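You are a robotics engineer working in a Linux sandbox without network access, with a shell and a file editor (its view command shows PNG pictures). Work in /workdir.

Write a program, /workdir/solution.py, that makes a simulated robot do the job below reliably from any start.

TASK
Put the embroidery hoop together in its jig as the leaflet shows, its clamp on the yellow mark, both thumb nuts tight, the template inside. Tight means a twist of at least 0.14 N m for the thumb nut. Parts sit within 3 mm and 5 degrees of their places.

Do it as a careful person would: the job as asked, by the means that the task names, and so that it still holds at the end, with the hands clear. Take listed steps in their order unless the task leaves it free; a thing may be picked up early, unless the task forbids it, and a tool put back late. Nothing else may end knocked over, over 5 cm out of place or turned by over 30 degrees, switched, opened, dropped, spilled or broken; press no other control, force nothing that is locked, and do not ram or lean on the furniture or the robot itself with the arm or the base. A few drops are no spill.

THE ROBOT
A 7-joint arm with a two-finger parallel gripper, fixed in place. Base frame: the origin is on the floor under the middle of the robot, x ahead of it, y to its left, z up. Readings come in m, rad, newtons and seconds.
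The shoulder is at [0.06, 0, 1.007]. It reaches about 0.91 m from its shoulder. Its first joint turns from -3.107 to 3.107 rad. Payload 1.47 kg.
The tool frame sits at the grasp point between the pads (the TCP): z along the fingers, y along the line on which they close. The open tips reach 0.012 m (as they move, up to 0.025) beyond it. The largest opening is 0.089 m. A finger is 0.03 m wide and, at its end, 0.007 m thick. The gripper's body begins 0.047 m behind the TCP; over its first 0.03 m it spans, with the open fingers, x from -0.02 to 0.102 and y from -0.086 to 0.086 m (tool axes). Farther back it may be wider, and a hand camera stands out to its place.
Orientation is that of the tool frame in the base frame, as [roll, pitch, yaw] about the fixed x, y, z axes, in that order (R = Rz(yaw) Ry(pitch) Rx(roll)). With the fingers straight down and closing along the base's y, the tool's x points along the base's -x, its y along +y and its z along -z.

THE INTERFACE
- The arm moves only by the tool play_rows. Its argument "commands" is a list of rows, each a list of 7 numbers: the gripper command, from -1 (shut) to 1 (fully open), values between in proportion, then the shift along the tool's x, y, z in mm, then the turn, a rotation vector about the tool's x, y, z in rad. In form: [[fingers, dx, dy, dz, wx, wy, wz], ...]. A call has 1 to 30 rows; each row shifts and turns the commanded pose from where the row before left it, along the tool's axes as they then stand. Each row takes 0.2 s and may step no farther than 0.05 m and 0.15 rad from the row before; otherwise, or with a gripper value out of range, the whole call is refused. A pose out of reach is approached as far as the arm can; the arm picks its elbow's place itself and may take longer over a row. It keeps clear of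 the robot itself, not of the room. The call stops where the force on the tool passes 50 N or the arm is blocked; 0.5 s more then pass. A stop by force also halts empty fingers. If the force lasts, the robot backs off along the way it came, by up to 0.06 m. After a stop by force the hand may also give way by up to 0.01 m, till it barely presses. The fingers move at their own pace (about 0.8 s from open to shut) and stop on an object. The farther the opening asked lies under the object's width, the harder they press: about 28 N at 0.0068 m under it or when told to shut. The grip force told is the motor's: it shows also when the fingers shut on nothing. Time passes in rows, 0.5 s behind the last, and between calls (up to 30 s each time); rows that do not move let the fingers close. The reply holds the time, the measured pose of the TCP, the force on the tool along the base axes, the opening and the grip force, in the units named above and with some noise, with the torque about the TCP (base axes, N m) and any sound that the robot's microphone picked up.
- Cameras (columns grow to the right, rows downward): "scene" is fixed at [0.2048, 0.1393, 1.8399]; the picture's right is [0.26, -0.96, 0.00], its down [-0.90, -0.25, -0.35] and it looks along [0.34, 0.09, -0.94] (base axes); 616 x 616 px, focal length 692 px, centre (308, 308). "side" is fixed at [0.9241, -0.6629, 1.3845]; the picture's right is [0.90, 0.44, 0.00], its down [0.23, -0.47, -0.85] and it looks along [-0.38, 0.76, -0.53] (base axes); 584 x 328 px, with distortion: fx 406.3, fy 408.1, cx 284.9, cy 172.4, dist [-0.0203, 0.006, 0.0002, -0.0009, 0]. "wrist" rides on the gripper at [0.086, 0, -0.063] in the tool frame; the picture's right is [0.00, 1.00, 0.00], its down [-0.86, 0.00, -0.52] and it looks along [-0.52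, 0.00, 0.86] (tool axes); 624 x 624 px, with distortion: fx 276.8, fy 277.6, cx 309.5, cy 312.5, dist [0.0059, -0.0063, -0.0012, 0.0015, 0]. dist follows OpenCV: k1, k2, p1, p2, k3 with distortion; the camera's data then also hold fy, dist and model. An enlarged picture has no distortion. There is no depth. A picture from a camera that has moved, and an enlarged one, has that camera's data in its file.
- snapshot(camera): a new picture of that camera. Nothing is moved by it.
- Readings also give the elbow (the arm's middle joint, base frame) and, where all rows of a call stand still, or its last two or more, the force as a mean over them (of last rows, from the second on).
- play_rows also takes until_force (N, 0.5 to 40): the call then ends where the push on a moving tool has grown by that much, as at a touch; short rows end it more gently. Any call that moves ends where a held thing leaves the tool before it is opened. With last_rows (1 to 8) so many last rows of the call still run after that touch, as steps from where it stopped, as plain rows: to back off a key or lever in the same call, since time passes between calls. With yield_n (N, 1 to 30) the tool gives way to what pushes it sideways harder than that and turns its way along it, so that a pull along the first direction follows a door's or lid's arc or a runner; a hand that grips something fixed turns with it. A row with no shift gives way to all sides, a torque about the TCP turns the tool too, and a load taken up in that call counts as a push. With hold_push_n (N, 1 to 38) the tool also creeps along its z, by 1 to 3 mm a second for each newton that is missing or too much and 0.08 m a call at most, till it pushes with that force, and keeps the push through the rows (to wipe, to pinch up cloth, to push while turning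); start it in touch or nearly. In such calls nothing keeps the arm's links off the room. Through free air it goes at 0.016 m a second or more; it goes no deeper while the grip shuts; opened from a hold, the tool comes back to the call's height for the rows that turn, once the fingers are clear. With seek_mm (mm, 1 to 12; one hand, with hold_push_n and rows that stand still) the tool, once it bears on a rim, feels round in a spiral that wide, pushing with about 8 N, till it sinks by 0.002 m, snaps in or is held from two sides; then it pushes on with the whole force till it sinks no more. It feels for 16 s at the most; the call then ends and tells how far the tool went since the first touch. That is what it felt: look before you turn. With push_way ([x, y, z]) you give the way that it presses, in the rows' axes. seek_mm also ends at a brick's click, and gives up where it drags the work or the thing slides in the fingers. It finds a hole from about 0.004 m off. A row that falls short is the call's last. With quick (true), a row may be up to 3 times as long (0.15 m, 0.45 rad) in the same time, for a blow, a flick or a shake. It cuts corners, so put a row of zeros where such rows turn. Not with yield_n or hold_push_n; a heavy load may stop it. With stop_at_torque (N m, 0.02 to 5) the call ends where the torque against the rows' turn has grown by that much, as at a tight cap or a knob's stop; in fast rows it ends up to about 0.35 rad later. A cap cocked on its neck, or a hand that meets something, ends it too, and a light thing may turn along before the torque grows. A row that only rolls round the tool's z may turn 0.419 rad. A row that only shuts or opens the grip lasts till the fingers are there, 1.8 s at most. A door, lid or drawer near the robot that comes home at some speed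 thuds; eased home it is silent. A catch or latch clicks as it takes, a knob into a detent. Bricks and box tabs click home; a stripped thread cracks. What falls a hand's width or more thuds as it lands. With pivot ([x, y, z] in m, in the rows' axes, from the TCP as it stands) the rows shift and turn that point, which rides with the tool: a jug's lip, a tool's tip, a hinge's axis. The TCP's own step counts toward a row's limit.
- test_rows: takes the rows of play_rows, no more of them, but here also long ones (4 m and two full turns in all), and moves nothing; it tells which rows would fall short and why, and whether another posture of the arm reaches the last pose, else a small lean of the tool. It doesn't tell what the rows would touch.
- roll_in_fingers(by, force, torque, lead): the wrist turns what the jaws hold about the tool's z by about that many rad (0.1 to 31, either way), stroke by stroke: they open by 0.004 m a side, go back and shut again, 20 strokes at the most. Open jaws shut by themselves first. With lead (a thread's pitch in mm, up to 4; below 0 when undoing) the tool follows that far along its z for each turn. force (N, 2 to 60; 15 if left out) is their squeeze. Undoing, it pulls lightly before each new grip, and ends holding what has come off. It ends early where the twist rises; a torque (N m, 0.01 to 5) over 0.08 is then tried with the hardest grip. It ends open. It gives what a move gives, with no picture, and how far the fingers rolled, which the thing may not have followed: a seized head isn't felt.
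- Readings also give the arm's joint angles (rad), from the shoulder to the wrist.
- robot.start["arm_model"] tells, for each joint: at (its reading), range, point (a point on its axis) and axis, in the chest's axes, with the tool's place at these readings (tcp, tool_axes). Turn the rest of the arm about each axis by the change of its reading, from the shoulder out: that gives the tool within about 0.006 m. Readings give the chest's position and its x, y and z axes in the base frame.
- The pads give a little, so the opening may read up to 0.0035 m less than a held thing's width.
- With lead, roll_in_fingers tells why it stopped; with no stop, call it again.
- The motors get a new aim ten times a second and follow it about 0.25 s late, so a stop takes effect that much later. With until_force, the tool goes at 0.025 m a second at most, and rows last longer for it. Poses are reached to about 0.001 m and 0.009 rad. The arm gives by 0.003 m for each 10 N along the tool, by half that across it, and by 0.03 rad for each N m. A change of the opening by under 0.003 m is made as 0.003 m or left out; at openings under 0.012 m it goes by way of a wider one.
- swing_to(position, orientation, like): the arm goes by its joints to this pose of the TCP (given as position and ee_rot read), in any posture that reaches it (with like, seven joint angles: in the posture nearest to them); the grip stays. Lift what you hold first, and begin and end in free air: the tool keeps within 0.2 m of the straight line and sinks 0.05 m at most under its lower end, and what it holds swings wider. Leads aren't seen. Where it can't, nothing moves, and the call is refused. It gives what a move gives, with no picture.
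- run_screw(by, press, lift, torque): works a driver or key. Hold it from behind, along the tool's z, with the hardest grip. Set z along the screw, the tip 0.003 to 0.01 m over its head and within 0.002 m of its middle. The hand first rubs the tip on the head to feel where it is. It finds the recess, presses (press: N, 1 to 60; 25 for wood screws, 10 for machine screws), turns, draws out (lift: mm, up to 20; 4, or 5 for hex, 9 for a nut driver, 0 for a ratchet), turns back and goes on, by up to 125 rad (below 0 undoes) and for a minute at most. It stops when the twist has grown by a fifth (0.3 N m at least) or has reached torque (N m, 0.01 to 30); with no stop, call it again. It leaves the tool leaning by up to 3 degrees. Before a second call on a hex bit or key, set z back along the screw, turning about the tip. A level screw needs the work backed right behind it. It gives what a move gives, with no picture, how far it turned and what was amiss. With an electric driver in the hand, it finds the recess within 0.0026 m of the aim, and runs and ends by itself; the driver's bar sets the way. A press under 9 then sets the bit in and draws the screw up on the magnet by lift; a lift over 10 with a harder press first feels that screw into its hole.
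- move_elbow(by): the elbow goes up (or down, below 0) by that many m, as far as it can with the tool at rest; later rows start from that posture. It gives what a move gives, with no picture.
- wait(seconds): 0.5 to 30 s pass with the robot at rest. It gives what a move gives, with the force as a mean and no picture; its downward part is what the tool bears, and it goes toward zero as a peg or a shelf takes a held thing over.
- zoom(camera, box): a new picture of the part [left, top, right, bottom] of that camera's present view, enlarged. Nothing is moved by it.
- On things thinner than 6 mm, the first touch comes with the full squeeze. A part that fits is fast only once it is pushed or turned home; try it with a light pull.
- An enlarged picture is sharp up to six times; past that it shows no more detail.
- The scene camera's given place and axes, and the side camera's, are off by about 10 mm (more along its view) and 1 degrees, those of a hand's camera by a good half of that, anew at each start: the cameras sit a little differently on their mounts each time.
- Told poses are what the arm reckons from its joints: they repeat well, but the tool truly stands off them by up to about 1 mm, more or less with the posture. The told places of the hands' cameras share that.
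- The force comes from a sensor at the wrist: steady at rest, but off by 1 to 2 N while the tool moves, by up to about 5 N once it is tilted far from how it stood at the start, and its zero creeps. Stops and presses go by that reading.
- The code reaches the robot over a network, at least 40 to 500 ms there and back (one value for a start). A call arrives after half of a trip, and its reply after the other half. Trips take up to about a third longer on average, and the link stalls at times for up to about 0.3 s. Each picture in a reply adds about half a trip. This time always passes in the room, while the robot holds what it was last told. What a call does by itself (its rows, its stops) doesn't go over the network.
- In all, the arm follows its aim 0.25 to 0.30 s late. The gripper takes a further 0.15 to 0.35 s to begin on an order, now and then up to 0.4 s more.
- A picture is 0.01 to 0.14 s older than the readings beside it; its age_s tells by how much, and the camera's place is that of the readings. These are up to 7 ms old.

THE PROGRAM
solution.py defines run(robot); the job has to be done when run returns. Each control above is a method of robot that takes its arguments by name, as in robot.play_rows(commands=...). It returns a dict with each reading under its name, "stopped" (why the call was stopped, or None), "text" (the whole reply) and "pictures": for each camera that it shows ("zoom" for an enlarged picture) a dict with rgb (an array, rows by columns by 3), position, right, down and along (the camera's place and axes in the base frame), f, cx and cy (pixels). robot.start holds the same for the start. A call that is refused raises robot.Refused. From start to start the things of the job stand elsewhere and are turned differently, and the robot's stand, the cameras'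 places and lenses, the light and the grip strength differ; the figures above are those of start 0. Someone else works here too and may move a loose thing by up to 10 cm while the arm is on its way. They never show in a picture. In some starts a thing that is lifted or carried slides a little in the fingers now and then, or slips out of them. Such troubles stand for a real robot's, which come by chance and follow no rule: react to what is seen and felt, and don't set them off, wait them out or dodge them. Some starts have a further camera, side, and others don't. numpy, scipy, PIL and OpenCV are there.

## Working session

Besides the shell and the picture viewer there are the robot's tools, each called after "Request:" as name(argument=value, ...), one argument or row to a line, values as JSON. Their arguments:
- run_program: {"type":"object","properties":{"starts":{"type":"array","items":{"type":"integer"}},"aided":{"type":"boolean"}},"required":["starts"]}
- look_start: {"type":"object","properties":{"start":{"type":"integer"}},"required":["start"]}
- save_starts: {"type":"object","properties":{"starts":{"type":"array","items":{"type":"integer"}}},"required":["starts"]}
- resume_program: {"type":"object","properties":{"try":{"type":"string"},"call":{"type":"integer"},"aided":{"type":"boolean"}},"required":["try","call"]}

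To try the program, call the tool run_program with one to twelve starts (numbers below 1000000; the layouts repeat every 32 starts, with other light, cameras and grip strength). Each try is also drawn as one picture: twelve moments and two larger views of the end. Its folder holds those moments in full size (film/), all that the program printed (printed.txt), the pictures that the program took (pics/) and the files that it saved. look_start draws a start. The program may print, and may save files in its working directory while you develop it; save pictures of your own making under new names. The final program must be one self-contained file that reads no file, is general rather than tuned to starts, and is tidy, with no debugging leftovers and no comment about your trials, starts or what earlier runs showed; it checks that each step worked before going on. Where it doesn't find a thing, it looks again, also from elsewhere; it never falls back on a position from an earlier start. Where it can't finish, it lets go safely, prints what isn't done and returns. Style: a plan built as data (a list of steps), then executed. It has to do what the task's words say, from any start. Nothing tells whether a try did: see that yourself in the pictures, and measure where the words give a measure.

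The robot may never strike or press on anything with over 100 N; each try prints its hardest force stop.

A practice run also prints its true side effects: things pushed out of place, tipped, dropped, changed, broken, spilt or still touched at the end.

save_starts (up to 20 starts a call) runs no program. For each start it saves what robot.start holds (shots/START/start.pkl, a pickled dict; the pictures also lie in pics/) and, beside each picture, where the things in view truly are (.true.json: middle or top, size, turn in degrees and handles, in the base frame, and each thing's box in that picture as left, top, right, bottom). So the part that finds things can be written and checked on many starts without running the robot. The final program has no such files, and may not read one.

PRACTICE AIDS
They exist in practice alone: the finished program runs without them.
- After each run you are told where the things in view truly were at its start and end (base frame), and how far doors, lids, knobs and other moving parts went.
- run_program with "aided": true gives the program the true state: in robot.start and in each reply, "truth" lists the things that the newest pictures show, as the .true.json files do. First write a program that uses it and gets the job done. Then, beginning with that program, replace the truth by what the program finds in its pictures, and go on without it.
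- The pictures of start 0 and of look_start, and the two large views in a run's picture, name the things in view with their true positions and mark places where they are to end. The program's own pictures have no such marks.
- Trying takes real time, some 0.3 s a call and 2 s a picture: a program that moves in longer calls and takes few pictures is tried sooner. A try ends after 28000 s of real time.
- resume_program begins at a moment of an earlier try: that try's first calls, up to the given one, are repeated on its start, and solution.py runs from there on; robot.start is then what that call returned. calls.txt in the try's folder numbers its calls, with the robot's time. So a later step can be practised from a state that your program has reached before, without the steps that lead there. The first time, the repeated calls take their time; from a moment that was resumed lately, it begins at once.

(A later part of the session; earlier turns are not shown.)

```bash
cd /workdir; cat src/a_geom.py src/b_solids.py src/c_parts.py
```

```text
import contextlib
import itertools

import cv2
import numpy as np
from scipy import ndimage
from scipy.optimize import least_squares
from scipy.spatial.transform import Rotation

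MM = 0.001
UP = np.array([0.0, 0.0, 1.0])


# ---------------------------------------------------------------- poses (4 x 4)

def pose(position=(0, 0, 0), turn=(0, 0, 0)):
    """A pose from a position and a rotation vector or matrix."""
    T = np.eye(4)
    turn = np.asarray(turn, float)
    T[:3, :3] = turn if turn.ndim == 2 else Rotation.from_rotvec(turn).as_matrix()
    T[:3, 3] = position
    return T


def shift(x=0.0, y=0.0, z=0.0):
    return pose((x, y, z))


def spin(angle):
    return pose(turn=(0, 0, angle))


def inv(T):
    return pose(-T[:3, :3].T @ T[:3, 3], T[:3, :3].T)


def apply(T, points):
    return np.asarray(points, float) @ T[:3, :3].T + T[:3, 3]


def rotvec(T):
    return Rotation.from_matrix(T[:3, :3]).as_rotvec()


def heading(T):
    return float(np.arctan2(T[1, 0], T[0, 0]))


def tilt(T):
    return float(np.arccos(np.clip(T[2, 2], -1, 1)))


def level(T):
    return shift(*T[:3, 3]) @ spin(heading(T))


def slide_between(A, B):
    """The level motion that brings one pose over another."""
    return shift(*B[:2, 3], A[2, 3]) @ spin(heading(B)) @ inv(level(A))


def wrap(angle):
    return (angle + np.pi) % (2 * np.pi) - np.pi


def norm(v):
    return float(np.linalg.norm(v))


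def unit(v):
    return v / np.maximum(np.linalg.norm(v, axis=-1, keepdims=True), 1e-12)


def apart(A, B):
    """Distance and angle between two poses."""
    return norm(A[:3, 3] - B[:3, 3]), norm(rotvec(inv(A) @ B))


# ---------------------------------------------------------------- solids
# A solid gives its edges as seen from an eye (points, tangents, whether they lie
# on its outline, whether they face the eye) and tells which lines of sight it cuts.

SKIN = 0.2 * MM


def slab(origin, way, low, high):
    way = np.where(np.abs(way) < 1e-12, 1e-12, way)
    a, b = (low - origin) / way, (high - origin) / way
    return np.minimum(a, b), np.maximum(a, b)


class Box:
    def __init__(self, x, y, z, pitch=3.0, drawn=True):
        self.low, self.high = np.sort(np.array([x, y, z], float) * MM, axis=1).T
        self.drawn = drawn
        points, tangents, first, second = [], [], [], []
        axes = np.eye(3)
        for k in range(3):
            i, j = (k + 1) % 3, (k + 2) % 3
            length = self.high[k] - self.low[k]
            n = int(round(length / (pitch * MM))) if drawn else 0
            for si, sj, step in itertools.product((-1, 1), (-1, 1), range(n)):
                p = np.empty(3)
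                p[k] = self.low[k] + length * (step + 0.5) / n
                p[i] = self.high[i] if si > 0 else self.low[i]
                p[j] = self.high[j] if sj > 0 else self.low[j]
                points.append(p)
                tangents.append(axes[k])
                first.append(si * axes[i])
                second.append(sj * axes[j])
        self.rims = [np.reshape(v, (-1, 3)) for v in (points, tangents, first, second)]

    def edges(self, eye):
        return facing(*self.rims, eye)

    def cuts(self, points, eye):
        near, far = slab(points, eye - points, self.low + SKIN, self.high - SKIN)
        return np.maximum(near.max(1), 0) < np.minimum(far.min(1), 1)

    def gap(self, points):
        out = np.maximum(self.low - points, points - self.high)
        return np.linalg.norm(np.maximum(out, 0), axis=1) + np.minimum(out.max(1), 0)


class Lathe:
    """A turned solid about a vertical axis; its profile of (radius, height) runs
    outward along the bottom, up the outside and back in along the top."""

    def __init__(self, x, y, profile, count=24, drawn=True):
        self.axis = np.array([x, y, 0.0]) * MM
        self.profile = np.array(profile, float) * MM
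        self.drawn = drawn
        along = unit(np.roll(self.profile, -1, axis=0) - self.profile)
        self.normals = np.c_[along[:, 1], -along[:, 0]]
        self.bore = self.profile[:, 0].min()
        angles = (np.arange(count) + 0.5) * 2 * np.pi / count
        out = np.c_[np.cos(angles), np.sin(angles), np.zeros(count)]
        rims = [(self.axis + r * out + z * UP, np.cross(UP, out),
                 self.normals[k - 1, 0] * out + self.normals[k - 1, 1] * UP,
                 self.normals[k, 0] * out + self.normals[k, 1] * UP)
                for k, (r, z) in enumerate(self.profile) if r > 0]
        self.rims = [np.concatenate(v) for v in zip(*rims)]
        self.walls = [(self.profile[k], self.profile[k + 1], self.normals[k])
                      for k in range(len(self.profile) - 1) if self.normals[k, 0] > 0.1]

    def edges(self, eye):
        found = [facing(*self.rims, eye)]
        to = eye - self.axis
        for (r0, z0), (r1, z1), (nr, nz) in self.walls:
            c = (r0 - nz * (to[2] - z0) / nr) / max(np.hypot(to[0], to[1]), 1e-9)
            n = int((z1 - z0) / (2.1 * MM))
            for side in (-1, 1) if n else ():
                a = np.arctan2(to[1], to[0]) + side * np.arccos(np.clip(c, -1, 1))
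                out = np.array([np.cos(a), np.sin(a), 0.0])
                line = (r1 - r0) * out + (z1 - z0) * UP
                points = self.axis + r0 * out + z0 * UP + np.outer((np.arange(n) + 0.5) / n, line)
                found.append((points, np.tile(unit(line), (n, 1)), np.ones(n, bool), np.full(n, abs(c) < 1)))
        return [np.concatenate(v) for v in zip(*found)]

    def cuts(self, points, eye):
        o, d = points - self.axis, eye - points
        hit = np.zeros(len(points), bool)
        for (r0, z0), (r1, z1), _ in self.walls:
            near, far = slab(o[:, 2], d[:, 2], z0 + SKIN / 2, z1 - SKIN / 2)
            near, far = np.maximum(near, 0), np.minimum(far, 1)
            closest = -(o[:, :2] * d[:, :2]).sum(1) / np.maximum((d[:, :2] ** 2).sum(1), 1e-12)
            inside = beyond_bore = False
            for t in (near, far, np.clip(closest, near, far)):
                p = o + t[:, None] * d
                r = np.hypot(p[:, 0], p[:, 1])
                inside = inside | (r < r0 + (r1 - r0) * (p[:, 2] - z0) / (z1 - z0) - SKIN)
                beyond_bore = beyond_bore | (r > self.bore + SKIN) | (self.bore == 0)
            hit |= (near < far) & inside & beyond_bore
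        return hit

    def gap(self, points):
        o = points - self.axis
        r = np.hypot(o[:, 0], o[:, 1])
        radial = r - self.profile[:, 0].max()
        if self.bore > 0:
            radial = np.maximum(radial, self.bore - r)
        out = np.c_[radial, np.maximum(self.profile[:, 1].min() - o[:, 2], o[:, 2] - self.profile[:, 1].max())]
        return np.linalg.norm(np.maximum(out, 0), axis=1) + np.minimum(out.max(1), 0)


class Trace:
    """A line through the given points (mm) that shows as an edge, on a face with the given normal."""
    drawn = True

    def __init__(self, corners, pitch=2.0, face=UP):
        corners = np.array(corners, float) * MM
        pieces = []
        for a, b in zip(corners[:-1], corners[1:]):
            n = max(1, int(round(norm(b - a) / (pitch * MM))))
            pieces.append((a + np.outer((np.arange(n) + 0.5) / n, b - a), np.tile(unit(b - a), (n, 1))))
        self.points, self.tangents = (np.concatenate(v) for v in zip(*pieces))
        self.face = np.array(face, float)

    def edges(self, eye):
        return self.points, self.tangents, np.ones(len(self.points), bool), (eye - self.points) @ self.face > 0

    def cuts(self, points, eye):
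        return np.zeros(len(points), bool)

    def gap(self, points):
        return np.full(len(points), np.inf)


class Placed:
    """A solid in another pose."""

    def __init__(self, solid, T):
        self.solid, self.pose, self.back, self.drawn = solid, T, inv(T), solid.drawn

    def edges(self, eye):
        points, tangents, outline, front = self.solid.edges(apply(self.back, eye))
        return apply(self.pose, points), tangents @ self.pose[:3, :3].T, outline, front

    def cuts(self, points, eye):
        return self.solid.cuts(apply(self.back, points), apply(self.back, eye))

    def gap(self, points):
        return self.solid.gap(apply(self.back, points))


def facing(points, tangents, first, second, eye):
    to = eye - points
    a, b = (first * to).sum(1) > 0, (second * to).sum(1) > 0
    sharp = (first * second).sum(1) < 0.8
    return points, tangents, a ^ b, (a ^ b) | (a & sharp)


def peg(x, y, z0, z1, radius, chamfer, inset, **how):
    return Lathe(x, y, [(0, z0), (radius, z0), (radius, z1 - chamfer), (radius - inset, z1), (0, z1)], **how)


def circle(x, y, z, radius, count=16, **how):
    angles = np.linspace(0, 2 * np.pi, count + 1)
    reach = radius / np.cos(np.pi / count)
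    return Trace(np.c_[x + reach * np.cos(angles), y + reach * np.sin(angles), np.full(count + 1, z)], pitch=99, **how)


def rectangle(x, y, z, **how):
    return Trace([(x[i], y[j], z) for i, j in ((0, 0), (1, 0), (1, 1), (0, 1), (0, 0))], **how)


def gaps(points, bodies):
    """How far each point lies from the nearest of the bodies."""
    least = np.full(len(points), np.inf)
    for solids, T in bodies:
        local = apply(inv(T), points)
        for solid in solids:
            least = np.minimum(least, solid.gap(local))
    return least


def hidden(points, eye, bodies):
    """Which of the points (base frame) the bodies, pairs of solids and a pose, hide from the eye."""
    hit = np.zeros(len(points), bool)
    for solids, T in bodies:
        back = inv(T)
        local, local_eye = apply(back, points), apply(back, eye)
        for solid in solids:
            hit |= solid.cuts(local, local_eye)
    return hit


# ---------------------------------------------------------------- the hand (tool frame)

FULL_OPENING = 0.0888
FINGER_HALF = 15.5 * MM


def tip_reach(opening):
    """How far the finger tips stand beyond the TCP."""
    return float(np.interp(opening, [0, 0.008, 0.022, 0.045, 0.067, 0.089],
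                           [0.0240, 0.0244, 0.0250, 0.0231, 0.0192, 0.0120]))


def hand_solids(opening):
    """What the hand hides from its camera."""
    tip, half = tip_reach(opening) / MM, opening / 2 / MM
    steps = ((16, 7.5, -0.6), (17, 11.5, 20), (20, 18, 40), (20, 24, 49), (20, 32, 55), (20, 55, 60))
    return [Box((-40, 24), (-55, 55), (-110, -44), drawn=False)] + [
        Box((-x, x), (s * (half - 0.6), s * (half + out)), (-90, tip - back), drawn=False)
        for s in (1, -1) for x, out, back in steps]


def pad_outlines(opening):
    """The lower and the far edge of both pads of the wide open hand."""
    half = opening / 2 / MM
    return [Trace(line, pitch=0.7, face=(0, -s, 0)) for s in (1, -1)
            for line in ([(-11.5, s * half, 10.5), (11.5, s * half, 10.5)],
                         [(-14.3, s * half, 7.5), (-14.3, s * half, -20)])]


def finger_points(opening):
    tip, half = tip_reach(opening), opening / 2
    rows = [(0, 0), (0, 0.0035), (0, 0.007), (0.009, 0), (0.009, 0.0105), (0.017, 0.0135), (0.035, 0.02)]
    return np.array([(x, s * (half + out), tip - back) for x in np.linspace(-FINGER_HALF, FINGER_HALF, 7)
                     for s in (1, -1) for back, out in rows])


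BODY_POINTS = np.array([(x, y, z) for z in (-0.047, -0.08) for x in (-0.04, 0.0, 0.04) for y in (-0.086, 0, 0.086)]
                       + [(x, y, z) for z in (-0.047, -0.08) for x in (0.075, 0.105) for y in (-0.03, 0.03)]
                       + [(0.08 * np.cos(a), 0.08 * np.sin(a), z) for z in (-0.14, -0.2, -0.26)
                          for a in np.arange(8) * np.pi / 4])


def hand_points(opening):
    return np.r_[finger_points(opening), BODY_POINTS]


# ---------------------------------------------------------------- the parts (sizes in mm)
# The jig's frame lies in the middle of its top, x along it and the yellow mark at -y.
# A part's frame lies in its underside.

BOARD_Z = -16 * MM
TABLE_Z = -22 * MM
REST_Z = -1.2 * MM
EAR_TOP = 17.3
ARM_THICKNESS = 2.9
STUD_X = 74.0
STUD_TOP = 29.4
NUT_HEIGHT = 16.0
TURNED_OVER = pose((0, 0, ARM_THICKNESS * MM), (np.pi, 0, 0))
CORNERS = list(itertools.product((1, -1), (1, -1)))

JIG_BASE = [Box((-160, 160), (-95, 95), (-16, 0), drawn=False),
            Box((-34, 34), (-99, -95), (-13.5, 0), drawn=False),
            rectangle((-34, 34), (-93.1, -66), 0.1, pitch=3)]
JIG_PINS = ([Box((s * 122.2, s * 137.8), (-11.8, 11.8), (0, EAR_TOP)) for s in (1, -1)]
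            + [peg(s * 52.6, t * 52.6, 0, 9.35, 5, 2.35, 1.93, count=12) for s, t in CORNERS]
            + [peg(s * 92, t * 21.9, 0, 17.35, 5, 2.35, 1.93, count=12) for s, t in CORNERS])
MARK = [Box((-37, 37), (-101, -63), (-16, 0.1), drawn=False)]
BOARD = [Box((-360, 360), (-268, 332), (-22, -16), drawn=False),
         Box((-900, 900), (-310, 500), (-60, -22), drawn=False)]
ARM_REST = ([Box((175, 295), (-225, -115), (-16, -12), drawn=False)]
            + [Box((x, x + 8), (-220, -120), (-12, -1.2), drawn=False) for x in (200.6, 260.6)])
LEAFLET = [Box((-215, 215), (130 + 0.35 * h, 330), (h - 16, h + 14), drawn=False) for h in range(0, 270, 30)]
BESIDE_BOARD = [Box((-900, -412), (-310, -80), (-22, 75), drawn=False),
                Box((-900, -423), (-80, 500), (-22, 56), drawn=False),
                Box((540, 900), (-310, 500), (-22, 250), drawn=False)]


def pinch(x, y, tip_z, closing, width, lean=0.0):
    """The tool's pose that takes a part at (x, y), closing along the given heading and
    leaning about that line, with the lowest corner of the tips at tip_z (all in mm)."""
    along = np.array([np.cos(closing), np.sin(closing), 0.0])
    axes = pose(turn=np.c_[np.cross(along, -UP), along, -UP]) @ pose(turn=(0, lean, 0))
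    middle = np.array([x, y, tip_z]) * MM + UP * (FINGER_HALF - 0.001) * abs(np.sin(lean))
    return shift(*middle) @ axes @ shift(z=-tip_reach(width * MM))


class Grasp:
    """lying: the part's pose, if it doesn't lie upright. direct: whether the part can be put in from this grasp."""

    def __init__(self, x, y, tip_z, closing, width, lean=0.0, cost=0.0, play=11.0, lying=np.eye(4), direct=True):
        self.pose = inv(lying) @ pinch(x, y, tip_z, closing, width, lean)
        self.width = width * MM
        self.opening = (width + play) * MM
        self.cost, self.direct = cost + 4 * abs(lean), direct


def wall_grasps(radius, width, tip_z, angles, lean=0.0, cost=lambda a, s: 0.0):
    """Grasps across a ring's wall; a leaning finger is slid along so that it bears about the chosen point."""
    slide = np.sin(lean) * 12.0
    return [Grasp(radius * np.cos(a) - s * slide * np.sin(a), radius * np.sin(a) + s * slide * np.cos(a),
                  tip_z, a + (s < 0) * np.pi, width, lean, cost(a, s), play=13.0)
            for a in np.radians(angles) for s in (1, -1)]


def clamp_out_of_sight(angle, side):
    """Whether the hand's camera loses the outer ring's clamp with that grasp of its wall."""
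    return side * np.cos(angle) > 0.3 or np.sin(angle) > 0.55


def round_grasps(tip_z, width, lean=0.0, aside=0.0, closings=range(0, 360, 15), **how):
    """Grasps across a round part, with the fingers' middle so far aside of it."""
    return [Grasp(-aside * np.sin(a), aside * np.cos(a), tip_z, a, width, lean, **{"play": 14.0, **how})
            for a in np.radians(closings)]


def nut_grasps():
    """An upright nut is taken squarely if there is room; a fallen one so that it can be turned toward upright."""
    on_side = pose((0, NUT_HEIGHT / 2 * MM, 11 * MM), (np.pi / 2, 0, 0))
    on_top = pose((0, 0, NUT_HEIGHT * MM), (np.pi, 0, 0))
    grasps = round_grasps(2.0, 22) + round_grasps(2.0, 22, cost=3, play=7.0) + round_grasps(6.0, 22, cost=5, play=7.0)
    for lean, aside in ((0.3, 0), (0, 6), (0, -6), (0.3, -5), (0.6, -6), (0, 10), (0, -10)):
        grasps += round_grasps(2.0, 22, lean, aside, cost=6 + abs(aside) / 3, play=8.0, direct=False)
    for aside in (0, 6, -6):
        for closing, lean, cost in ((180, -0.35, 1), (180, -0.15, 4), (0, 0.7, 2), (0, 0.35, 10), (180, 0.2, 10)):
            grasps += round_grasps(2.5, 22, lean, aside, [closing], cost=cost + abs(aside) / 2,
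                                   play=9.0, lying=on_side, direct=False)
        for tip_z, lean in itertools.product((3.0, 8.0, 12.5), (0, 0.3)):
            grasps += round_grasps(tip_z, NUT_HEIGHT, lean, 1.5 * aside, [90, 270], cost=11 + (tip_z + abs(aside)) / 4,
                                   play=8.0, lying=on_side, direct=False)
    for lean in (0.55, 0.35):
        grasps += round_grasps(1.5, 22, -lean, 8 * lean, cost=8 - 12 * lean, play=10.0, lying=on_top, direct=False)
    return grasps


def arm_grasps():
    """An arm is taken across its plate or by its flange. One that lies upside down is taken so that
    it can be tipped over its end, or else so that it can first be laid down the other way round."""
    grasps = [Grasp(x, 0, tip_z, s * np.pi / 2, 32, lean, cost + (s < 0), play=10.0)
              for x, tip_z, cost in ((41, -7.5, 0), (66, 1.0, 3), (44, -3, 4), (56, -3, 4), (20, -3, 6), (4, -3, 8))
              for s in (1, -1) for lean in (0, 0.1, -0.1, 0.2, -0.2, 0.3, -0.3)]
    grasps += [Grasp(75.5, y, tip_z, closing, 3, lean, cost=6.0 + abs(y) / 5 + tip_z - 4.5, play=14.0)
               for y in (0, 10, -10) for tip_z in (4.5, 8) for closing in (0, np.pi) for lean in (0, 0.15, -0.15, 0.3, -0.3)]
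    on_top = pose((0, 0, 1.6 * MM), (0, -0.145, 0)) @ TURNED_OVER
    grasps += [Grasp(x, 0, tip_z, s * np.pi / 2, 32, lean, cost + tip_z / 2, play=10.0, lying=on_top, direct=False)
               for s, lean, cost in ((-1, -0.45, 0), (1, 0.15, 12)) for x, tip_z in ((60, 1.5), (62, 5), (70, 9))]
    return grasps


class Part:
    """period: the turn after which it looks the same (0 if round); face: the height of its
    broad top (mm); colour: the name of its colour; extent: its x and y range and height (mm);
    postures: the turns about the vertical and about its x after which it may be mistaken for itself."""

    def __init__(self, name, solids, period, face, colour, extent, grasps=(), postures=((0, 0),)):
        self.name, self.solids, self.period, self.postures = name, solids, period, postures
        self.face, self.colour, self.grasps = face * MM, colour, grasps
        x, y, height = extent
        self.corners = np.array(list(itertools.product(x, y, (0, height)))) * MM
        self.middle = self.corners.mean(0)
        self.radius = max(np.abs(x).max(), np.abs(y).max()) * MM
        self.points = np.concatenate([s.edges(UP)[0] for s in solids if s.drawn])[::3]

    def resting(self, axes, middle, floor):
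        """The pose with the axes of the given one that rests on a level, its middle over a point."""
        T = pose(turn=axes[:3, :3]) @ shift(*-self.middle)
        return shift(*middle[:2], floor - apply(T, self.corners)[:, 2].min()) @ T

    def unspun(self, T, like):
        """A round part's pose with its x level if it lies on its side, else near that of another pose."""
        if self.period:
            return T
        x, y, _ = (np.cross(UP, T[:3, 2]) if abs(T[2, 2]) < 0.6 else like[:3, 0]) @ T[:3, :3]
        return T @ spin(np.arctan2(y, x))


JIG = Part("jig", JIG_BASE + JIG_PINS, period=2 * np.pi, face=0, colour=None, extent=((-160, 160), (-95, 95), 17))

OUTER = Part(
    "outer ring",
    [Lathe(0, 0, [(60.7, 0.4), (68.55, 0.4), (68.55, 10.8), (60.7, 10.8)], count=90)]
    + [solid for s in (1, -1) for solid in (
        Box((s * 2.2, s * 13.8), (-82.6, -67.5), (0.4, 10.8), pitch=1.5),
        Placed(Lathe(0, 0, [(0, 13.8), (4, 13.8), (4, 24), (0, 24)], count=12),
               pose((0, -76.8 * MM, 5.5 * MM), (0, s * np.pi / 2, 0))))],
    period=2 * np.pi, face=10.8, colour="pale", extent=((-69, 69), (-83, 69), 11),
    grasps=wall_grasps(70.6, 23.5, 1.5, [-90])
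    + [grasp for lean in (0, 0.3, 0.6) for tip_z in (1.5, 4.5)
       for grasp in wall_grasps(63.6, 9.5, tip_z, range(-40, 221, 20 if lean else 10), lean,
                                lambda a, s: 0.7 * tip_z + 2 * clamp_out_of_sight(a, s))])
CLAMP_GRASPS = [Grasp(0, -84, 2.0, closing, 48, lean) for closing in (0, np.pi) for lean in (0, 0.2, -0.2)]
CLAMP_COLOURS = [("pale", 1.0, (4, 8, 12), (-72, -76, -80), 10.8), ("pale", -1.0, (16, 18), (-72, -76, -80), 9.0),
                 ("pale", -0.3, (0,), (-72, -76, -80), 10.8), ("brass", 0.7, (16, 19, 22), (-75, -77, -79), 9.0)]

INNER = Part(
    "inner ring",
    [Lathe(0, 0, [(52.9, 0), (58.85, 0), (60, 1.4), (60, EAR_TOP), (52.9, EAR_TOP)], count=90)]
    + [solid for s in (1, -1) for solid in (
        Box((s * 57, s * 99.8), (-15.8, 15.8), (11.6, EAR_TOP), pitch=2),
        peg(s * STUD_X, 0, EAR_TOP, STUD_TOP, 2.4, 2.1, 0.9, count=12),
        peg(s * 92, 0, EAR_TOP, 22.9, 2.5, 3.3, 1.0, count=12))],
    period=np.pi, face=EAR_TOP, colour="green", extent=((-100, 100), (-60, 60), STUD_TOP),
    grasps=[grasp for lean in (0, 0.15, 0.3, 0.45, 0.6, 0.75, 0.9, 1.05, -0.15, -0.3)
            for grasp in wall_grasps(55.5, 8.5, 6.0, range(-140, -39, 10), lean, lambda a, s: np.cos(a) ** 2 / 2)]
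    + wall_grasps(55.5, 8.5, 12.7, range(-130, -49, 20), cost=lambda a, s: 6))

ARM = Part(
    "hoop arm",
    [Box((-11, 77), (-16, 16), (0, ARM_THICKNESS), drawn=False),
     Box((74.2, 77), (-16, 16), (0, 15.6), drawn=False),
     Trace([(x, y, ARM_THICKNESS) for x, y in ((74, 16.05), (-11, 16.05), (-11, -16.05), (74, -16.05))], pitch=1.5),
     Trace([(-11, 16, 0.25), (-11, -16, 0.25)], pitch=1.5, face=(-1, 0, 0)),
     rectangle((74.2, 77), (-16, 16), 15.6),
     rectangle((-11, 77), (-16.05, 16.05), 0, pitch=1.5, face=-UP)]
    + [circle(x, 0, z, 3.0, 24, face=face) for x in (0, 18) for z, face in ((ARM_THICKNESS, UP), (0, -UP))],
    period=2 * np.pi, face=ARM_THICKNESS, colour="pale", extent=((-11, 77), (-16, 16), 16),
    postures=((0, 0), (np.pi, 0)), grasps=arm_grasps())

NUT = Part(
    "thumb nut",
    [Lathe(0, 0, [(0, 0), (10, 0), (11, 1), (11, NUT_HEIGHT - 3.2), (9, NUT_HEIGHT), (0, NUT_HEIGHT)], count=48),
     circle(0, 0, 0, 3.5, face=-UP)],
    period=0, face=NUT_HEIGHT - 3, colour="brass", extent=((-11, 11), (-11, 11), NUT_HEIGHT),
    postures=[(0, 0), (0, np.pi)] + [(a, np.pi / 2) for a in np.arange(12) * np.pi / 6], grasps=nut_grasps())

TEMPLATE = Part(
    "template",
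    [Lathe(0, 0, [(0, 0), (52, 0), (52, 2.4), (0, 2.4)], drawn=False), circle(0, 0, 2.4, 52, 96),
     peg(0, 0, 2.4, 28.2, 8, 1.0, 1.0)],
    period=0, face=2.4, colour="pale", extent=((-52, 52), (-52, 52), 28.2),
    grasps=[grasp for lean in (0, 0.3, 0.6) for tip_z in (7.0, 15.0)
            for grasp in round_grasps(tip_z, 16, lean, cost=3 * bool(lean) + (tip_z - 7) / 2)])
```

```bash
cd /workdir; cat src/d_vision.py
```

```text
# ---------------------------------------------------------------- seeing

def camera_pose(picture):
    u, _, vt = np.linalg.svd(np.c_[picture["right"], picture["down"], picture["along"]])
    return pose(picture["position"], u @ vt)


class View:
    """An undistorted picture and its camera's pose; a wrist picture also knows the tool and the hand."""

    def __init__(self, picture, camera, tool=None, opening=None, gains=1.0):
        self.rgb, self.f = np.ascontiguousarray(picture["rgb"]), float(picture["f"])
        self.centre = np.array([picture["cx"], picture["cy"]], float) - 0.5
        if picture.get("dist") is not None:
            lens = np.array([[self.f, 0, self.centre[0]], [0, picture["fy"], self.centre[1]], [0, 0, 1]])
            ideal = np.array([[self.f, 0, self.centre[0]], [0, self.f, self.centre[1]], [0, 0, 1]])
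            self.rgb = cv2.undistort(self.rgb, lens, np.array(picture["dist"], float), None, ideal)
        self.size = np.array(self.rgb.shape[1::-1])
        self.smooth = cv2.GaussianBlur(self.rgb.astype(np.float32), (0, 0), 0.8)
        self.camera, self.tool, self.opening, self.gains = camera, tool, opening, gains
        self.hand = [] if tool is None else [(hand_solids(opening), tool)]
        self.maps = {}

    @property
    def eye(self):
        return self.camera[:3, 3]

    def project(self, points):
        local = apply(inv(self.camera), points)
        depth = np.maximum(local[:, 2], 1e-4)
        return local[:, :2] / depth[:, None] * self.f + self.centre, depth

    def shows(self, points, others=(), hand=True):
        pixels, _ = self.project(points)
        seen = ((pixels > 5) & (pixels < self.size - 6)).all(1)
        seen[seen] = ~hidden(points[seen], self.eye, list(others) + (self.hand if hand else []))
        return seen

    def meets(self, point, height):
        """Where the line of sight through a point crosses a level."""
        way = point - self.eye
        return self.eye + way * (height - self.eye[2]) / way[2]

    def read(self, name, pixels, blur=0.5):
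        """Values at some pixels of a colour's map or of the map of edges, spread over so many pixels."""
        blur = 2 ** (np.round(2 * np.log2(np.clip(blur, 0.5, 16))) / 2)
        if name not in self.maps:
            self.maps[name] = edge_map(self.smooth) if name == "edges" else colour_map(self.smooth * self.gains, name)
        if (name, blur) not in self.maps:
            self.maps[name, blur] = cv2.GaussianBlur(self.maps[name], (0, 0), blur)
        at = np.clip(pixels + 0.5, 0, self.size - 1).astype(np.int32)
        return self.maps[name, blur][at[..., 1], at[..., 0]]


def edge_map(image):
    """Products of the colour gradients, which tell where edges are and how they run."""
    gx, gy = (cv2.Sobel(image, cv2.CV_32F, *d, scale=1 / 8) for d in ((1, 0), (0, 1)))
    products = np.dstack([(gx * gx).sum(2), (gx * gy).sum(2), (gy * gy).sum(2)])
    return products / (products[..., :1] + products[..., 2:] + 40.0)


def colour_map(image, name):
    """How well each pixel has the named colour, from 0 to 1."""
    r, g, b = np.moveaxis(image, -1, 0)
    warmth = ((r + g) / 2 - b) / ((r + g) / 2 + b + 10)
    if name == "green":
        value = ((g - r) / (g + r + 10) - 0.06) / 0.12
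    elif name == "brass":
        value = np.minimum((warmth - 0.32) / 0.14, (g / (r + 1) - 0.45) / 0.1)
    else:
        grey = np.minimum((0.135 - warmth) / 0.07, (0.16 - np.abs(g - r) / (g + r + 10)) / 0.08)
        value = np.minimum(grey, (b - 50) / 25)
    return np.clip(value, 0, 1).astype(np.float32)


class Edges:
    """The edges of a body that a view should show, and how they move in it."""

    def __init__(self, view, solids, T, others=(), hand=True):
        drawn = [s for s in solids if s.drawn]
        eye = apply(inv(T), view.eye)
        points, tangents, outline, front = (np.concatenate(v) for v in zip(*(s.edges(eye) for s in drawn)))
        world = apply(T, points)
        self.body, self.whole = (solids, T), int((front & outline).sum())
        front[front] = view.shows(world[front], [(solids, T), *others], hand)
        self.view, self.points = view, world[front]
        self.outline = outline[front] & ~hidden(self.points, 2 * self.points - view.eye, [(drawn, T)])
        self.pixels, depth = view.project(self.points)
        self.along = unit(view.project(apply(T, points[front] + 1e-4 * tangents[front]))[0] - self.pixels)
        self.across = np.c_[-self.along[:, 1], self.along[:, 0]]
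        self.pixel_size = depth / view.f
        self.gain = np.c_[self.across, -(self.across * (self.pixels - view.centre)).sum(1) / view.f]

    def inward(self):
        """For each point, the way across its edge that leads from the background onto the body (or zero)."""
        aside = MM * self.across @ self.view.camera[:3, :2].T
        ends = [2 * (self.points + side * aside) - self.view.eye for side in (1, -1)]
        here, there = (hidden(end, self.view.eye, [self.body]).astype(float) for end in ends)
        return self.across * (here - there)[:, None]

    def apart_from(self, others):
        """Which points don't show close beside something that stands in front of them."""
        aside = 1.2 * MM * self.across @ self.view.camera[:3, :2].T
        nearer = self.points + 4 * MM * unit(self.view.eye - self.points)
        return ~(hidden(nearer + aside, self.view.eye, others) | hidden(nearer - aside, self.view.eye, others))

    def measure(self, reach):
        """Offsets (m) to the edges found within reach, and how clear these are (0 to 1)."""
        if not len(self.points):
            return np.zeros(0), np.zeros(0)
        span = int(max(2, reach / np.median(self.pixel_size))) + 1
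        steps = np.arange(-span - 1, span + 2)
        profile = 0
        for side in (-1, 0, 1):
            at = (self.pixels + side * self.along)[:, None] + steps[None, :, None] * self.across[:, None]
            at = at.astype(np.float32)
            profile = profile + cv2.remap(self.view.smooth, at[..., 0], at[..., 1], cv2.INTER_LINEAR,
                                          borderMode=cv2.BORDER_REPLICATE) / 3
        slope = np.linalg.norm(profile[:, 2:] - profile[:, :-2], axis=2) / 2
        peaks = (slope[:, 1:-1] >= slope[:, 2:]) & (slope[:, 1:-1] > slope[:, :-2]) & (slope[:, 1:-1] > 2.0)
        merit = peaks * np.minimum(slope[:, 1:-1], 12 + 0.1 * slope[:, 1:-1]) * np.exp(-1.1 * (steps[2:-2] / span) ** 2)
        rows, best = np.arange(len(merit)), merit.argmax(1) + 1
        a, b, c = (slope[rows, best + k] for k in (-1, 0, 1))
        offset = steps[1:-1][best] + np.clip(0.5 * (a - c) / np.minimum(a - 2 * b + c, -1e-6), -0.5, 0.5)
        return offset * self.pixel_size, np.where(merit.max(1) > 0, np.clip(b / 9, 0, 1), 0)

    def weighted(self, reach):
        offset, clear = self.measure(reach)
        scale = np.maximum(reach / 3.5, 0.4 * self.pixel_size)
        variance = (0.27 * MM) ** 2 + (0.5 * self.pixel_size) ** 2
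        return offset, clear * np.where(self.outline, 1.0, 0.6) / (1 + (offset / scale) ** 2) / variance

    def by_body(self, pivot):
        gain = self.gain @ self.view.camera[:3, :3].T
        return np.c_[gain, np.cross(self.points - pivot, gain)]

    def by_camera(self):
        return -np.c_[self.gain, np.cross(apply(inv(self.view.camera), self.points), self.gain)]


def nudged(T, step, pivot):
    return shift(*(pivot + step[:3])) @ pose(turn=step[3:]) @ shift(*-pivot) @ T


def region(shifts, turns, frame=np.eye(4)):
    """The half axes of a region of poses: shifts along and turns about the axes of a frame."""
    return np.diag(np.r_[shifts, turns]) @ np.kron(np.eye(2), frame[:3, :3].T)


class Probe:
    """Points on a body's outline in a view, for rating many poses near a first one."""

    def __init__(self, view, part, T, others, centre):
        edges = Edges(view, part.solids, T, others)
        keep = np.flatnonzero(edges.outline)[::1 + edges.outline.sum() // 150]
        self.view, self.colour, self.centre = view, part.colour, centre
        self.arms, self.inward, self.gain = edges.points[keep] - centre, edges.inward()[keep], edges.by_body(centre)[keep]
        x, y = edges.across[keep].T
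        self.form = np.c_[x * x - 0.3, 2 * x * y, y * y - 0.3].astype(np.float32)
        self.pixel_size = view.project(centre[None])[1][0] / view.f

    def rate(self, steps, spans):
        """How well the outline, moved by each step, lies on edges and round the body's colour."""
        blur = 0.13 * np.sqrt(np.mean((self.gain @ spans.T) ** 2, axis=0).sum()) / self.pixel_size
        moved = self.arms @ Rotation.from_rotvec(-steps[:, 3:]).as_matrix() + (self.centre + steps[:, :3])[:, None]
        pixels = self.view.project(moved.reshape(-1, 3))[0].reshape(len(steps), -1, 2)
        score = (self.view.read("edges", pixels, min(blur, 6)) * self.form).sum(2)
        if self.colour:
            offset = max(1.2 * MM / self.pixel_size, 1.5)
            score += self.view.read(self.colour, pixels + offset * self.inward, blur)
            score -= self.view.read(self.colour, pixels - (offset + blur) * self.inward, blur)
        return score.sum(1) / max(len(self.arms), 40)


def search(views, part, T, spans, others=(), pivot=None, tries=1200):
    """The pose in a region round T that suits the views best, sought from coarse to fine, and its rating."""
    random, pivot = np.random.default_rng(0), part.middle if pivot is None else pivot
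    first, rating = T, 0.0
    for shares in ((1.0, 0.55, 0.3), (0.2, 0.08)):
        centre, best = apply(T, pivot), np.zeros((1, 6))
        probes = [p for p in (Probe(view, part, T, others, centre) for view in views) if len(p.arms) >= 8]
        for share in shares if probes else ():
            steps = best[random.integers(len(best), size=tries)] + share * random.uniform(-1, 1, (tries, 6)) @ spans
            scores = sum(probe.rate(steps, share * spans) for probe in probes) / len(views)
            best, rating = steps[np.argsort(-scores)[:tries // 50]], scores.max()
        T = nudged(T, best[0], centre)
    if part is OUTER or not part.period:
        T = T @ spin(-heading(inv(first) @ T))
    return T, float(rating)


def fit(views, part, T, sigma, reach=2 * MM, others=(), pivot=None):
    """Moves a part until its edges lie on those of the views. sigma says how far it may be from
    the given pose: level shift, height, tilt, turn. Returns the pose and its match (0 to 1)."""
    prior, pivot = T, part.middle if pivot is None else pivot
    stiffness = np.diag(1 / np.array(sigma, float)[[0, 0, 1, 2, 2, 3]] ** 2)
    if not part.period:
        stiffness[3:, 3:] = np.eye(3) / sigma[2] ** 2 + 1e8 * np.outer(T[:3, 2], T[:3, 2])
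    while True:
        for _ in range(2):
            centre = apply(T, pivot)
            normal = stiffness.copy()
            right = stiffness @ np.r_[apply(prior, pivot) - centre, rotvec(prior @ inv(T))]
            for view in views:
                edges = Edges(view, part.solids, T, others)
                offset, weight = edges.weighted(reach)
                J = edges.by_body(centre)
                normal += J.T @ (J * weight[:, None])
                right += J.T @ (weight * offset)
            T = nudged(T, np.linalg.solve(normal, right), centre)
        if reach < 0.5 * MM:
            return T, match(views, part, T, others)
        reach *= 0.6


def match(views, part, T, others=()):
    """The share of a part's outline that the views show where it should be, the sharper views counting more;
    more for creases that show as well, less if little of it would show, or if it hasn't the part's colour.
    Only its creases tell a nut's top from its bottom, so there the missing ones count against it."""
    sums, tints = np.zeros(5), []
    for view in views:
        edges = Edges(view, part.solids, T, others)
        plain = edges.apart_from(others)
        outline, creases = plain & edges.outline, plain & ~edges.outline
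        if outline.sum() < 8:
            continue
        offset, clear = edges.measure(0.6 * MM)
        shown = (np.abs(offset) < np.maximum(0.3 * MM, 0.8 * edges.pixel_size)) * np.minimum(clear * 2.5, 1)
        bonus = shown[creases].sum() ** 2 / max(creases.sum(), 1) / 2
        penalty = (part is NUT) * (1 - shown[creases]).sum() ** 2 / max(creases.sum(), 1) / 2
        inward = edges.inward() * np.maximum(1.5 * MM / edges.pixel_size, 2)[:, None]
        if part.colour and inward.any():
            tints.append(min(1.0, view.read(part.colour, (edges.pixels + inward)[inward.any(1)]).mean() / 0.3))
        sharpness = MM / np.median(edges.pixel_size)
        sums += sharpness * np.array([shown[outline].sum(), outline.sum(), max(0.2 * edges.whole, 18), bonus, penalty])
    hits, expected, least, bonus, penalty = sums
    return float((hits + bonus) / (max(expected, least, 1) + bonus + penalty) * np.mean(tints or 1.0))


def turned_to_clamp(views, T, others=(), span=np.pi):
    """The outer ring's pose, turned to where the views show its clamp, and how clearly they do (0 to 2)."""
    angles = np.arange(-span, span, 0.01)
    clearness = np.zeros((len(views), len(angles)))
    for k, view in enumerate(views):
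        for colour, weight, xs, ys, z in CLAMP_COLOURS:
            spots = np.array([(s * x, y, z) for s in (1, -1) for x in xs for y in ys]) * MM
            points = apply(T, (spots @ Rotation.from_rotvec(-np.outer(angles, UP)).as_matrix()).reshape(-1, 3))
            seen = view.shows(points, others)
            values = np.where(seen, view.read(colour, view.project(points)[0]), float(weight < 0))
            clearness[k] += weight * values.reshape(len(angles), -1).mean(1)
    clearness = ndimage.gaussian_filter1d(np.maximum(clearness, 0).sum(0), 1.5) / len(views)
    return T @ spin(angles[clearness.argmax()]), float(clearness.max())


def likeliest(fits, margin=0.04):
    """The best of some fits; a later one has to be better by the margin."""
    best = fits[0]
    for found in fits[1:]:
        best = found if found[1] > best[1] + margin else best
    return best


def locate(views, part, starts, spans, sigma, others=(), pivot=None, keep=1, tries=1200):
    """Searches round each of the starts and fits the most promising finds. Returns the best pose and its match."""
    finds = sorted((search(views, part, T, spans, others, pivot, tries) for T in starts), key=lambda f: -f[1])
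    T, quality = likeliest([fit(views, part, T, sigma, 2 * MM, others, pivot) for T, _ in finds[:keep]], 0)
    if part is OUTER:
        turned, clearness = turned_to_clamp(views, T, others)
        if clearness > 0.4 and apart(turned, T)[1] > 0.02:
            return likeliest([(T, quality), fit(views, part, turned, sigma, 1.5 * MM, others, pivot)], 0)
    return T, quality


def refine_mount(views, jig, mount):
    """Fits the wrist camera's mount and the jig's pose together, to the jig and to the open pads."""
    for reach in np.repeat([3.0, 2.0, 1.2, 0.8, 0.5], 2) * MM:
        normal = np.diag(np.r_[np.full(6, 1e2), np.full(3, 1e4), np.full(3, 1e3)])
        normal[3, 3] = normal[4, 4] = 1 / 0.0005 ** 2
        right = -normal[:, 3:5] @ rotvec(jig @ inv(level(jig)))[:2]
        for view in views:
            on_jig = Edges(view, JIG.solids, jig)
            on_pads = Edges(view, pad_outlines(view.opening), view.tool, hand=False)
            for edges, by_jig, share in ((on_jig, on_jig.by_body(jig[:3, 3]), 1.0),
                                         (on_pads, np.zeros((len(on_pads.points), 6)), 2.0)):
                offset, weight = edges.weighted(reach)
                J = np.c_[by_jig, edges.by_camera()]
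                normal += share * J.T @ (J * weight[:, None])
                right += share * J.T @ (weight * offset)
        step = np.linalg.solve(normal, right)
        jig, mount = nudged(jig, step[:6], jig[:3, 3]), mount @ pose(step[6:9], step[9:])
        for view in views:
            view.camera = view.tool @ mount
    return jig, mount


def first_mount(views, sightings, mount):
    """The mount under which the jig's poses, as each view saw it, agree best."""
    relative = [inv(view.camera) @ T for view, T in zip(views, sightings)]

    def misfit(x):
        jig, camera = level(sightings[0]) @ pose(x[:3], (0, 0, x[3])), mount @ pose(x[4:7], x[7:])
        errors = [inv(jig) @ view.tool @ camera @ seen for view, seen in zip(views, relative)]
        return np.concatenate([np.r_[e[:3, 3] / MM, rotvec(e) / 0.006] for e in errors] + [x[4:7] / 0.01, x[7:] / 0.012])

    x = least_squares(misfit, np.zeros(10), x_scale=0.01, loss="soft_l1").x
    return level(sightings[0]) @ pose(x[:3], (0, 0, x[3])), mount @ pose(x[4:7], x[7:])


CELL = 2.5 * MM
BOARD_COLOUR = np.array([150.0, 128.0, 90.0])


def from_above(view, frame, xs, ys, height, others=()):
    """The picture laid onto a level of a frame, the points of that grid and which of them it shows."""
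    grid = np.stack(np.meshgrid(np.arange(*xs, CELL), np.arange(*ys, CELL), [height]), -1)[:, :, 0]
    points = apply(frame, grid.reshape(-1, 3))
    pixels = np.clip(view.project(points)[0], -9, 9999).reshape(*grid.shape[:2], 2).astype(np.float32)
    image = cv2.remap(view.smooth, pixels[..., 0], pixels[..., 1], cv2.INTER_LINEAR)
    return image, grid, view.shows(points, others).reshape(grid.shape[:2])


def white_balance(views, jig):
    """Gains that give the board its usual colour."""
    patches = [from_above(view, jig, (-0.35, 0.35), (-0.26, 0.12), BOARD_Z, [(JIG.solids, jig)]) for view in views]
    gains = BOARD_COLOUR / np.median(np.concatenate([image[seen] for image, _, seen in patches]), axis=0)
    return (gains * np.clip(gains[1], 0.6, 1.7) / gains[1]).astype(np.float32)


def spot_jig(view, height):
    """Finds the jig by its yellow mark and its pins. Returns the pose and its match."""
    frame = shift(z=height)
    image, grid, seen = from_above(view, frame, (-0.1, 1.1), (-0.9, 0.9), 0.0)
    yellow = (colour_map(image, "brass") > 0.5) & (image[..., 1] > 0.7 * image[..., 0]) & seen
    labels, count = ndimage.label(ndimage.binary_opening(ndimage.binary_closing(yellow, iterations=1), iterations=2))
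    best = (None, 0.0)
    for label in range(1, count + 1):
        patch = grid[labels == label][:, :2].astype(np.float32)
        (x, y), (a, b), angle = cv2.minAreaRect(patch)
        if not (0.05 < max(a, b) < 0.085 and 0.018 < min(a, b) < 0.055):
            continue
        mark = np.array([0, -0.083, 0])
        for flip, lift in itertools.product((0, np.pi), (0.0, 0.01, -0.01)):
            T = (shift(*view.meets(np.array([x, y, height]), height + lift))
                 @ spin(np.radians(angle) + (b > a) * np.pi / 2 + flip) @ shift(*-mark))
            T, _ = search([view], JIG, T, region((0.009, 0.009, 0), (0, 0, 0.1)), pivot=mark, tries=600)
            found = fit([view], JIG, T, (0.01, 0.01, 0.015, 0.05), reach=4 * MM)
            best = max(best, found, key=lambda f: f[1])
    return best


def stencil(part, angle):
    """A mask that is positive on a part's top, negative around it, and sums to zero."""
    n = int(part.radius / CELL) + 6
    line = np.arange(-n, n + 1) * CELL
    grid = np.stack(np.meshgrid(line, line, [part.face - MM]), -1).reshape(-1, 3)
    gap = gaps(grid, [([s for s in part.solids if s.drawn or part in (ARM, TEMPLATE)], spin(angle))])
    inside = np.clip(0.5 - gap / CELL, 0, 1)
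    around = (gap > 3 * MM) & (gap < 12 * MM)
    return (inside / inside.sum() - around / around.sum()).reshape(2 * n + 1, -1).astype(np.float32)


STENCILS = {}


def spot(view, part, jig, floor, known=()):
    """Places on a level where something of the part's colour and shape lies, other than the known bodies:
    pairs of a score and a pose."""
    image, grid, seen = from_above(view, jig, (-0.46, 0.52), (-0.35, 0.25), floor + part.face)
    seen[seen] = ~hidden(2 * apply(jig, grid[seen]) - view.eye, view.eye, known)
    colour = np.where(seen, colour_map(image * view.gains, part.colour) - 0.5, 0).astype(np.float32)
    angles = np.arange(0, part.period, np.pi / 36) if part.period else np.zeros(1)
    if part not in STENCILS:
        STENCILS[part] = [stencil(part, a) for a in angles]
    scores = np.array([cv2.filter2D(colour, -1, k, borderType=cv2.BORDER_CONSTANT) for k in STENCILS[part]])
    found = []
    while len(found) < 4:
        k, row, column = np.unravel_index(scores.argmax(), scores.shape)
        if scores[k, row, column] < 0.2:
            break
        T = shift(*grid[row, column, :2], floor) @ spin(angles[k])
        found.append((float(scores[k, row, column]), jig @ T))
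        for j, a in enumerate(angles):
            middles = grid[..., :2] + apply(spin(a), part.middle)[:2]
            scores[j][np.linalg.norm(middles - apply(T, part.middle)[:2], axis=2) < max(0.018, 0.45 * part.radius)] = 0
    return found
```

```bash
cd /workdir; cat src/e_arm.py
```

```text
# ---------------------------------------------------------------- moving

PITCH = 0.8 * MM
WRIST_BEND = 5


class Trouble(Exception):
    """A step didn't go as it should."""


class Blocked(Trouble):
    """The arm didn't get where it was sent."""


def reading_pose(reply):
    return pose(reply["position"], Rotation.from_euler("xyz", reply["ee_rot"]).as_matrix())


def between(A, B, share, turn=0.0):
    """A pose on the way from A to B that makes the given turn about the vertical."""
    rest = rotvec(inv(A) @ spin(-turn) @ B)
    axes = spin(turn * share) @ A @ pose(turn=rest * share)
    return pose(A[:3, 3] + share * (B[:3, 3] - A[:3, 3]), axes[:3, :3])


def downward(position, direction, lean=0.0):
    """The tool pointing down with its x (the camera's side) along a heading; a positive lean tips it toward its x."""
    return shift(*position) @ spin(direction) @ pose(turn=(np.pi, 0, 0)) @ pose(turn=(0, lean, 0))


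class Kinematics:
    """Tells whether, and with which joint angles, the arm reaches a pose with its elbow up."""

    def __init__(self, start):
        model = start["arm_model"]
        chest = pose(start["chest position"], np.array(start["chest axes"], float).T)
        self.at, self.range = np.array(model["at"]), np.array(model["range"])
        self.points = apply(chest, model["point"])
        self.axes = unit(np.array(model["axis"]) @ chest[:3, :3].T)
        self.tool = chest @ pose(model["tcp"], Rotation.from_matrix(np.array(model["tool_axes"]).T).as_matrix())
        self.shoulder = self.points[1]

    def forward(self, q):
        T, axes, points = np.eye(4), np.empty((7, 3)), np.empty((7, 3))
        for k, turn in enumerate(Rotation.from_rotvec(self.axes * (q - self.at)[:, None]).as_matrix()):
            axes[k], points[k] = T[:3, :3] @ self.axes[k], apply(T, self.points[k])
            T = T @ pose(self.points[k] - turn @ self.points[k], turn)
        T = T @ self.tool
        return T, np.r_[np.cross(axes, T[:3, 3] - points).T, axes.T]

    def bearing(self, T):
        return float(np.arctan2(*(T[:3, 3] - self.shoulder)[1::-1]))

    def roll(self, T):
        """About the last joint's angle: zero with the camera on the far side."""
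        return wrap(self.bearing(T) - heading(T))

    def turn(self, A, B):
        """The turn about the vertical from A to B that keeps the last joint off its limit."""
        return wrap(self.bearing(B) - self.bearing(A)) - (self.roll(B) - self.roll(A))

    def solve(self, goal, spare=0.6):
        """Joint angles for a pose, or None; spare is the least angle of the elbow joint."""
        q = np.array([self.bearing(goal), 0.5, 0.0, 1.6, 0.0, 1.0, self.roll(goal)])
        free = [0, 1, 3, 4, 5, 6]
        for _ in range(25):
            T, J = self.forward(q)
            error = np.r_[goal[:3, 3] - T[:3, 3], rotvec(goal @ inv(T))]
            if np.abs(error).max() < 2e-4:
                q[6] = wrap(q[6])
                return q if q[3] >= spare else None
            J = J[:, free]
            step = np.linalg.solve(J.T @ J + 1e-5 * np.eye(6), J.T @ error)
            q[free] += step * min(1.0, 0.5 / np.abs(step).max())
            q[3] = max(q[3], spare - 0.05)
        return None

    def leeway(self, q):
        """How far the joint that is nearest to a limit stands from it."""
        return float(np.minimum(q - self.range[:, 0], self.range[:, 1] - q).min())

    def within_reach(self, T):
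        """The pose, drawn toward the shoulder as far as needed."""
        inward = unit((self.shoulder - T[:3, 3]) * [1, 1, 0])
        short = 0.0
        for enough in (0.0, 0.016, 0.064, 0.128, 0.256):
            if self.solve(shift(*inward * enough) @ T) is not None:
                while enough - short > 2 * MM:
                    middle = (short + enough) / 2
                    reached = self.solve(shift(*inward * middle) @ T) is not None
                    short, enough = (short, middle) if reached else (middle, enough)
                return shift(*inward * enough) @ T
            short = enough
        return T


class Arm:
    """The robot's controls, with the commanded pose kept track of."""

    def __init__(self, robot):
        self.robot, self.reply = robot, robot.start
        self.kinematics = Kinematics(robot.start)
        self.aim = self.pose
        self.fingers = 1.0
        self.held_width = None
        self.told_mount = inv(self.pose) @ camera_pose(robot.start["pictures"]["wrist"])
        self.mount = self.told_mount
        self.lens = robot.start["pictures"]["wrist"]
        self.gains = np.ones(3, np.float32)

    @property
    def pose(self):
        return reading_pose(self.reply)

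    @property
    def opening(self):
        return self.reply["width"]

    def call(self, control, **arguments):
        try:
            self.reply = getattr(self.robot, control)(**arguments)
        except self.robot.Refused as refusal:
            raise Blocked(f"{control} was refused: {refusal}") from refusal
        stopped = self.reply["stopped"]
        if self.held_width and (not self.grips(self.held_width) or "left the tool" in (stopped or "")):
            self.aim, self.held_width = self.pose, None
            raise Trouble("the part slipped in the fingers")
        if "out of reach" in self.reply["text"]:
            self.aim = self.pose
            raise Blocked("a pose is out of reach")
        return stopped

    def grips(self, width):
        """Whether the fingers stand on something of about that width."""
        return max(width - 0.005, 0.3 * width) < self.opening < width + 0.003

    def turn_to(self, goal):
        """The turn about the vertical to the goal, by how the last joint truly stands."""
        laps = round((self.reply["joint angles"][-1] - self.kinematics.roll(self.aim)) / (2 * np.pi))
        return self.kinematics.turn(self.aim, goal) + 2 * np.pi * laps

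    def play(self, poses, **options):
        """Goes through the poses, a row each. Returns why it stopped early, or None."""
        for first in range(0, len(poses), 30):
            batch = poses[first:first + 30]
            steps = [inv(a) @ b for a, b in zip([self.aim] + batch, batch)]
            rows = [[self.fingers, *(s[:3, 3] / MM).tolist(), *rotvec(s).tolist()] for s in steps]
            stopped = self.call("play_rows", commands=rows, **options)
            start, self.aim = self.aim, batch[-1]
            if stopped:
                way = unit(self.aim[:3, 3] - start[:3, 3])
                straight = apart(start, self.aim)[1] < 0.005
                on_line = pose(start[:3, 3] + way * (way @ (self.pose[:3, 3] - start[:3, 3])), start[:3, :3])
                self.aim = on_line if straight and apart(on_line, self.pose)[0] < 2 * MM else self.pose
                return stopped
        return None

    def line(self, goal, turn=0.0, step=0.03, swivel=0.14):
        """Poses within reach that lead to the goal, starting and ending gently."""
        distance = norm(goal[:3, 3] - self.aim[:3, 3])
        angle = abs(turn) + apart(spin(turn) @ self.aim, goal)[1]
        n = max(1, int(np.ceil(max(distance / step, angle / swivel))))
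        speeds = np.r_[0.4, np.ones(n), 0.4] if n > 1 else np.ones(1)
        poses = [between(self.aim, goal, share, turn) for share in np.cumsum(speeds) / speeds.sum()]
        if angle > 0.2 or distance > 0.08:
            poses = [self.kinematics.within_reach(T) for T in poses[:-1]] + poses[-1:]
        cuts = [1 + int(apart(A, B)[0] / 0.048) for A, B in zip([self.aim] + poses, poses)]
        return [between(A, B, (k + 1) / n) for A, B, n in zip([self.aim] + poses, poses, cuts) for k in range(n)]

    def move(self, goal, turn=0.0, step=0.03):
        stopped = self.play(self.line(goal, turn, step))
        if stopped:
            raise Blocked(stopped)

    def feel(self, goal, force, step=0.004):
        """Moves toward the goal until it meets something. Tells whether it did."""
        return self.play(self.line(goal, step=step), until_force=force) is not None

    def settle(self, goal, point=(0, 0, 0), tolerance=0.4 * MM):
        """Moves to the goal and corrects until a point of the tool is there by the readings."""
        self.move(goal, step=0.012)
        for _ in range(5):
            error = apply(goal, point) - apply(self.pose, point)
            turn = rotvec(goal @ inv(self.pose))
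            if norm(error) > 5 * MM:
                raise Trouble("something hinders the hand")
            if norm(error[:2]) < tolerance and abs(error[2]) < 2 * tolerance and norm(turn) < 20 * tolerance:
                break
            correction = 0.7 * np.r_[error, turn * (norm(turn) > 10 * tolerance)]
            self.move(nudged(self.aim, correction, apply(self.aim, point)))
            self.aim = goal

    def swing(self, goal):
        """Goes by the joints to a pose, with the elbow up."""
        q = self.kinematics.solve(goal)
        stopped = self.call("swing_to", position=goal[:3, 3].tolist(), like=q.tolist(),
                            orientation=Rotation.from_matrix(goal[:3, :3]).as_euler("xyz").tolist())
        self.aim = self.pose if stopped else goal
        if stopped:
            raise Blocked(stopped)

    def set_fingers(self, opening):
        self.held_width = None
        self.fingers = float(np.clip((opening - 0.0447) / 0.0441, -1, 1))

    def open_to(self, opening):
        self.set_fingers(opening)
        self.play([self.aim])
        if abs(self.opening - min(opening, FULL_OPENING)) > 0.003:
            self.play([self.aim] * 3)

    def shut(self):
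        self.fingers = -1.0
        self.play([self.aim])
        self.play([self.aim] * 2)

    def screw(self, angle, twist):
        """Rolls a nut between the fingers. Returns how far, and whether the twist was met."""
        self.held_width = None
        stopped = self.call("roll_in_fingers", by=angle, force=15, torque=twist, lead=PITCH / MM)
        self.aim = self.pose
        self.set_fingers(self.opening)
        return abs(self.reply["fingers rolled"]), "torque asked" in (stopped or "")

    def wrist_view(self, picture):
        tool = pose(self.pose[:3, 3], (camera_pose(picture) @ inv(self.told_mount))[:3, :3])
        return View(picture, tool @ self.mount, tool, self.opening, self.gains)

    def rest(self):
        self.call("wait", seconds=0.5)

    def snapshot(self):
        return self.wrist_view(self.robot.snapshot(camera="wrist")["pictures"]["wrist"])

    def zoom(self, points, margin=0.006):
        """An enlarged wrist picture of the points."""
        local = apply(inv(self.pose @ self.mount), points)
        depth = np.maximum(local[:, 2:], 0.02)
        size = self.lens["rgb"].shape[0]
        pixels = np.clip(local[:, :2] / depth * self.lens["f"] + [self.lens["cx"], self.lens["cy"]], 0, [size, 0.85 * size])
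        half = np.clip(np.ptp(pixels, axis=0).max() / 2 + margin * self.lens["f"] / np.median(depth), size / 12, size / 2 - 1)
        middle = np.clip((pixels.min(0) + pixels.max(0)) / 2, half, size - half)
        box = [int(v) for v in (*(middle - half), *(middle + half))]
        return self.wrist_view(self.robot.zoom(camera="wrist", box=box)["pictures"]["zoom"])
```

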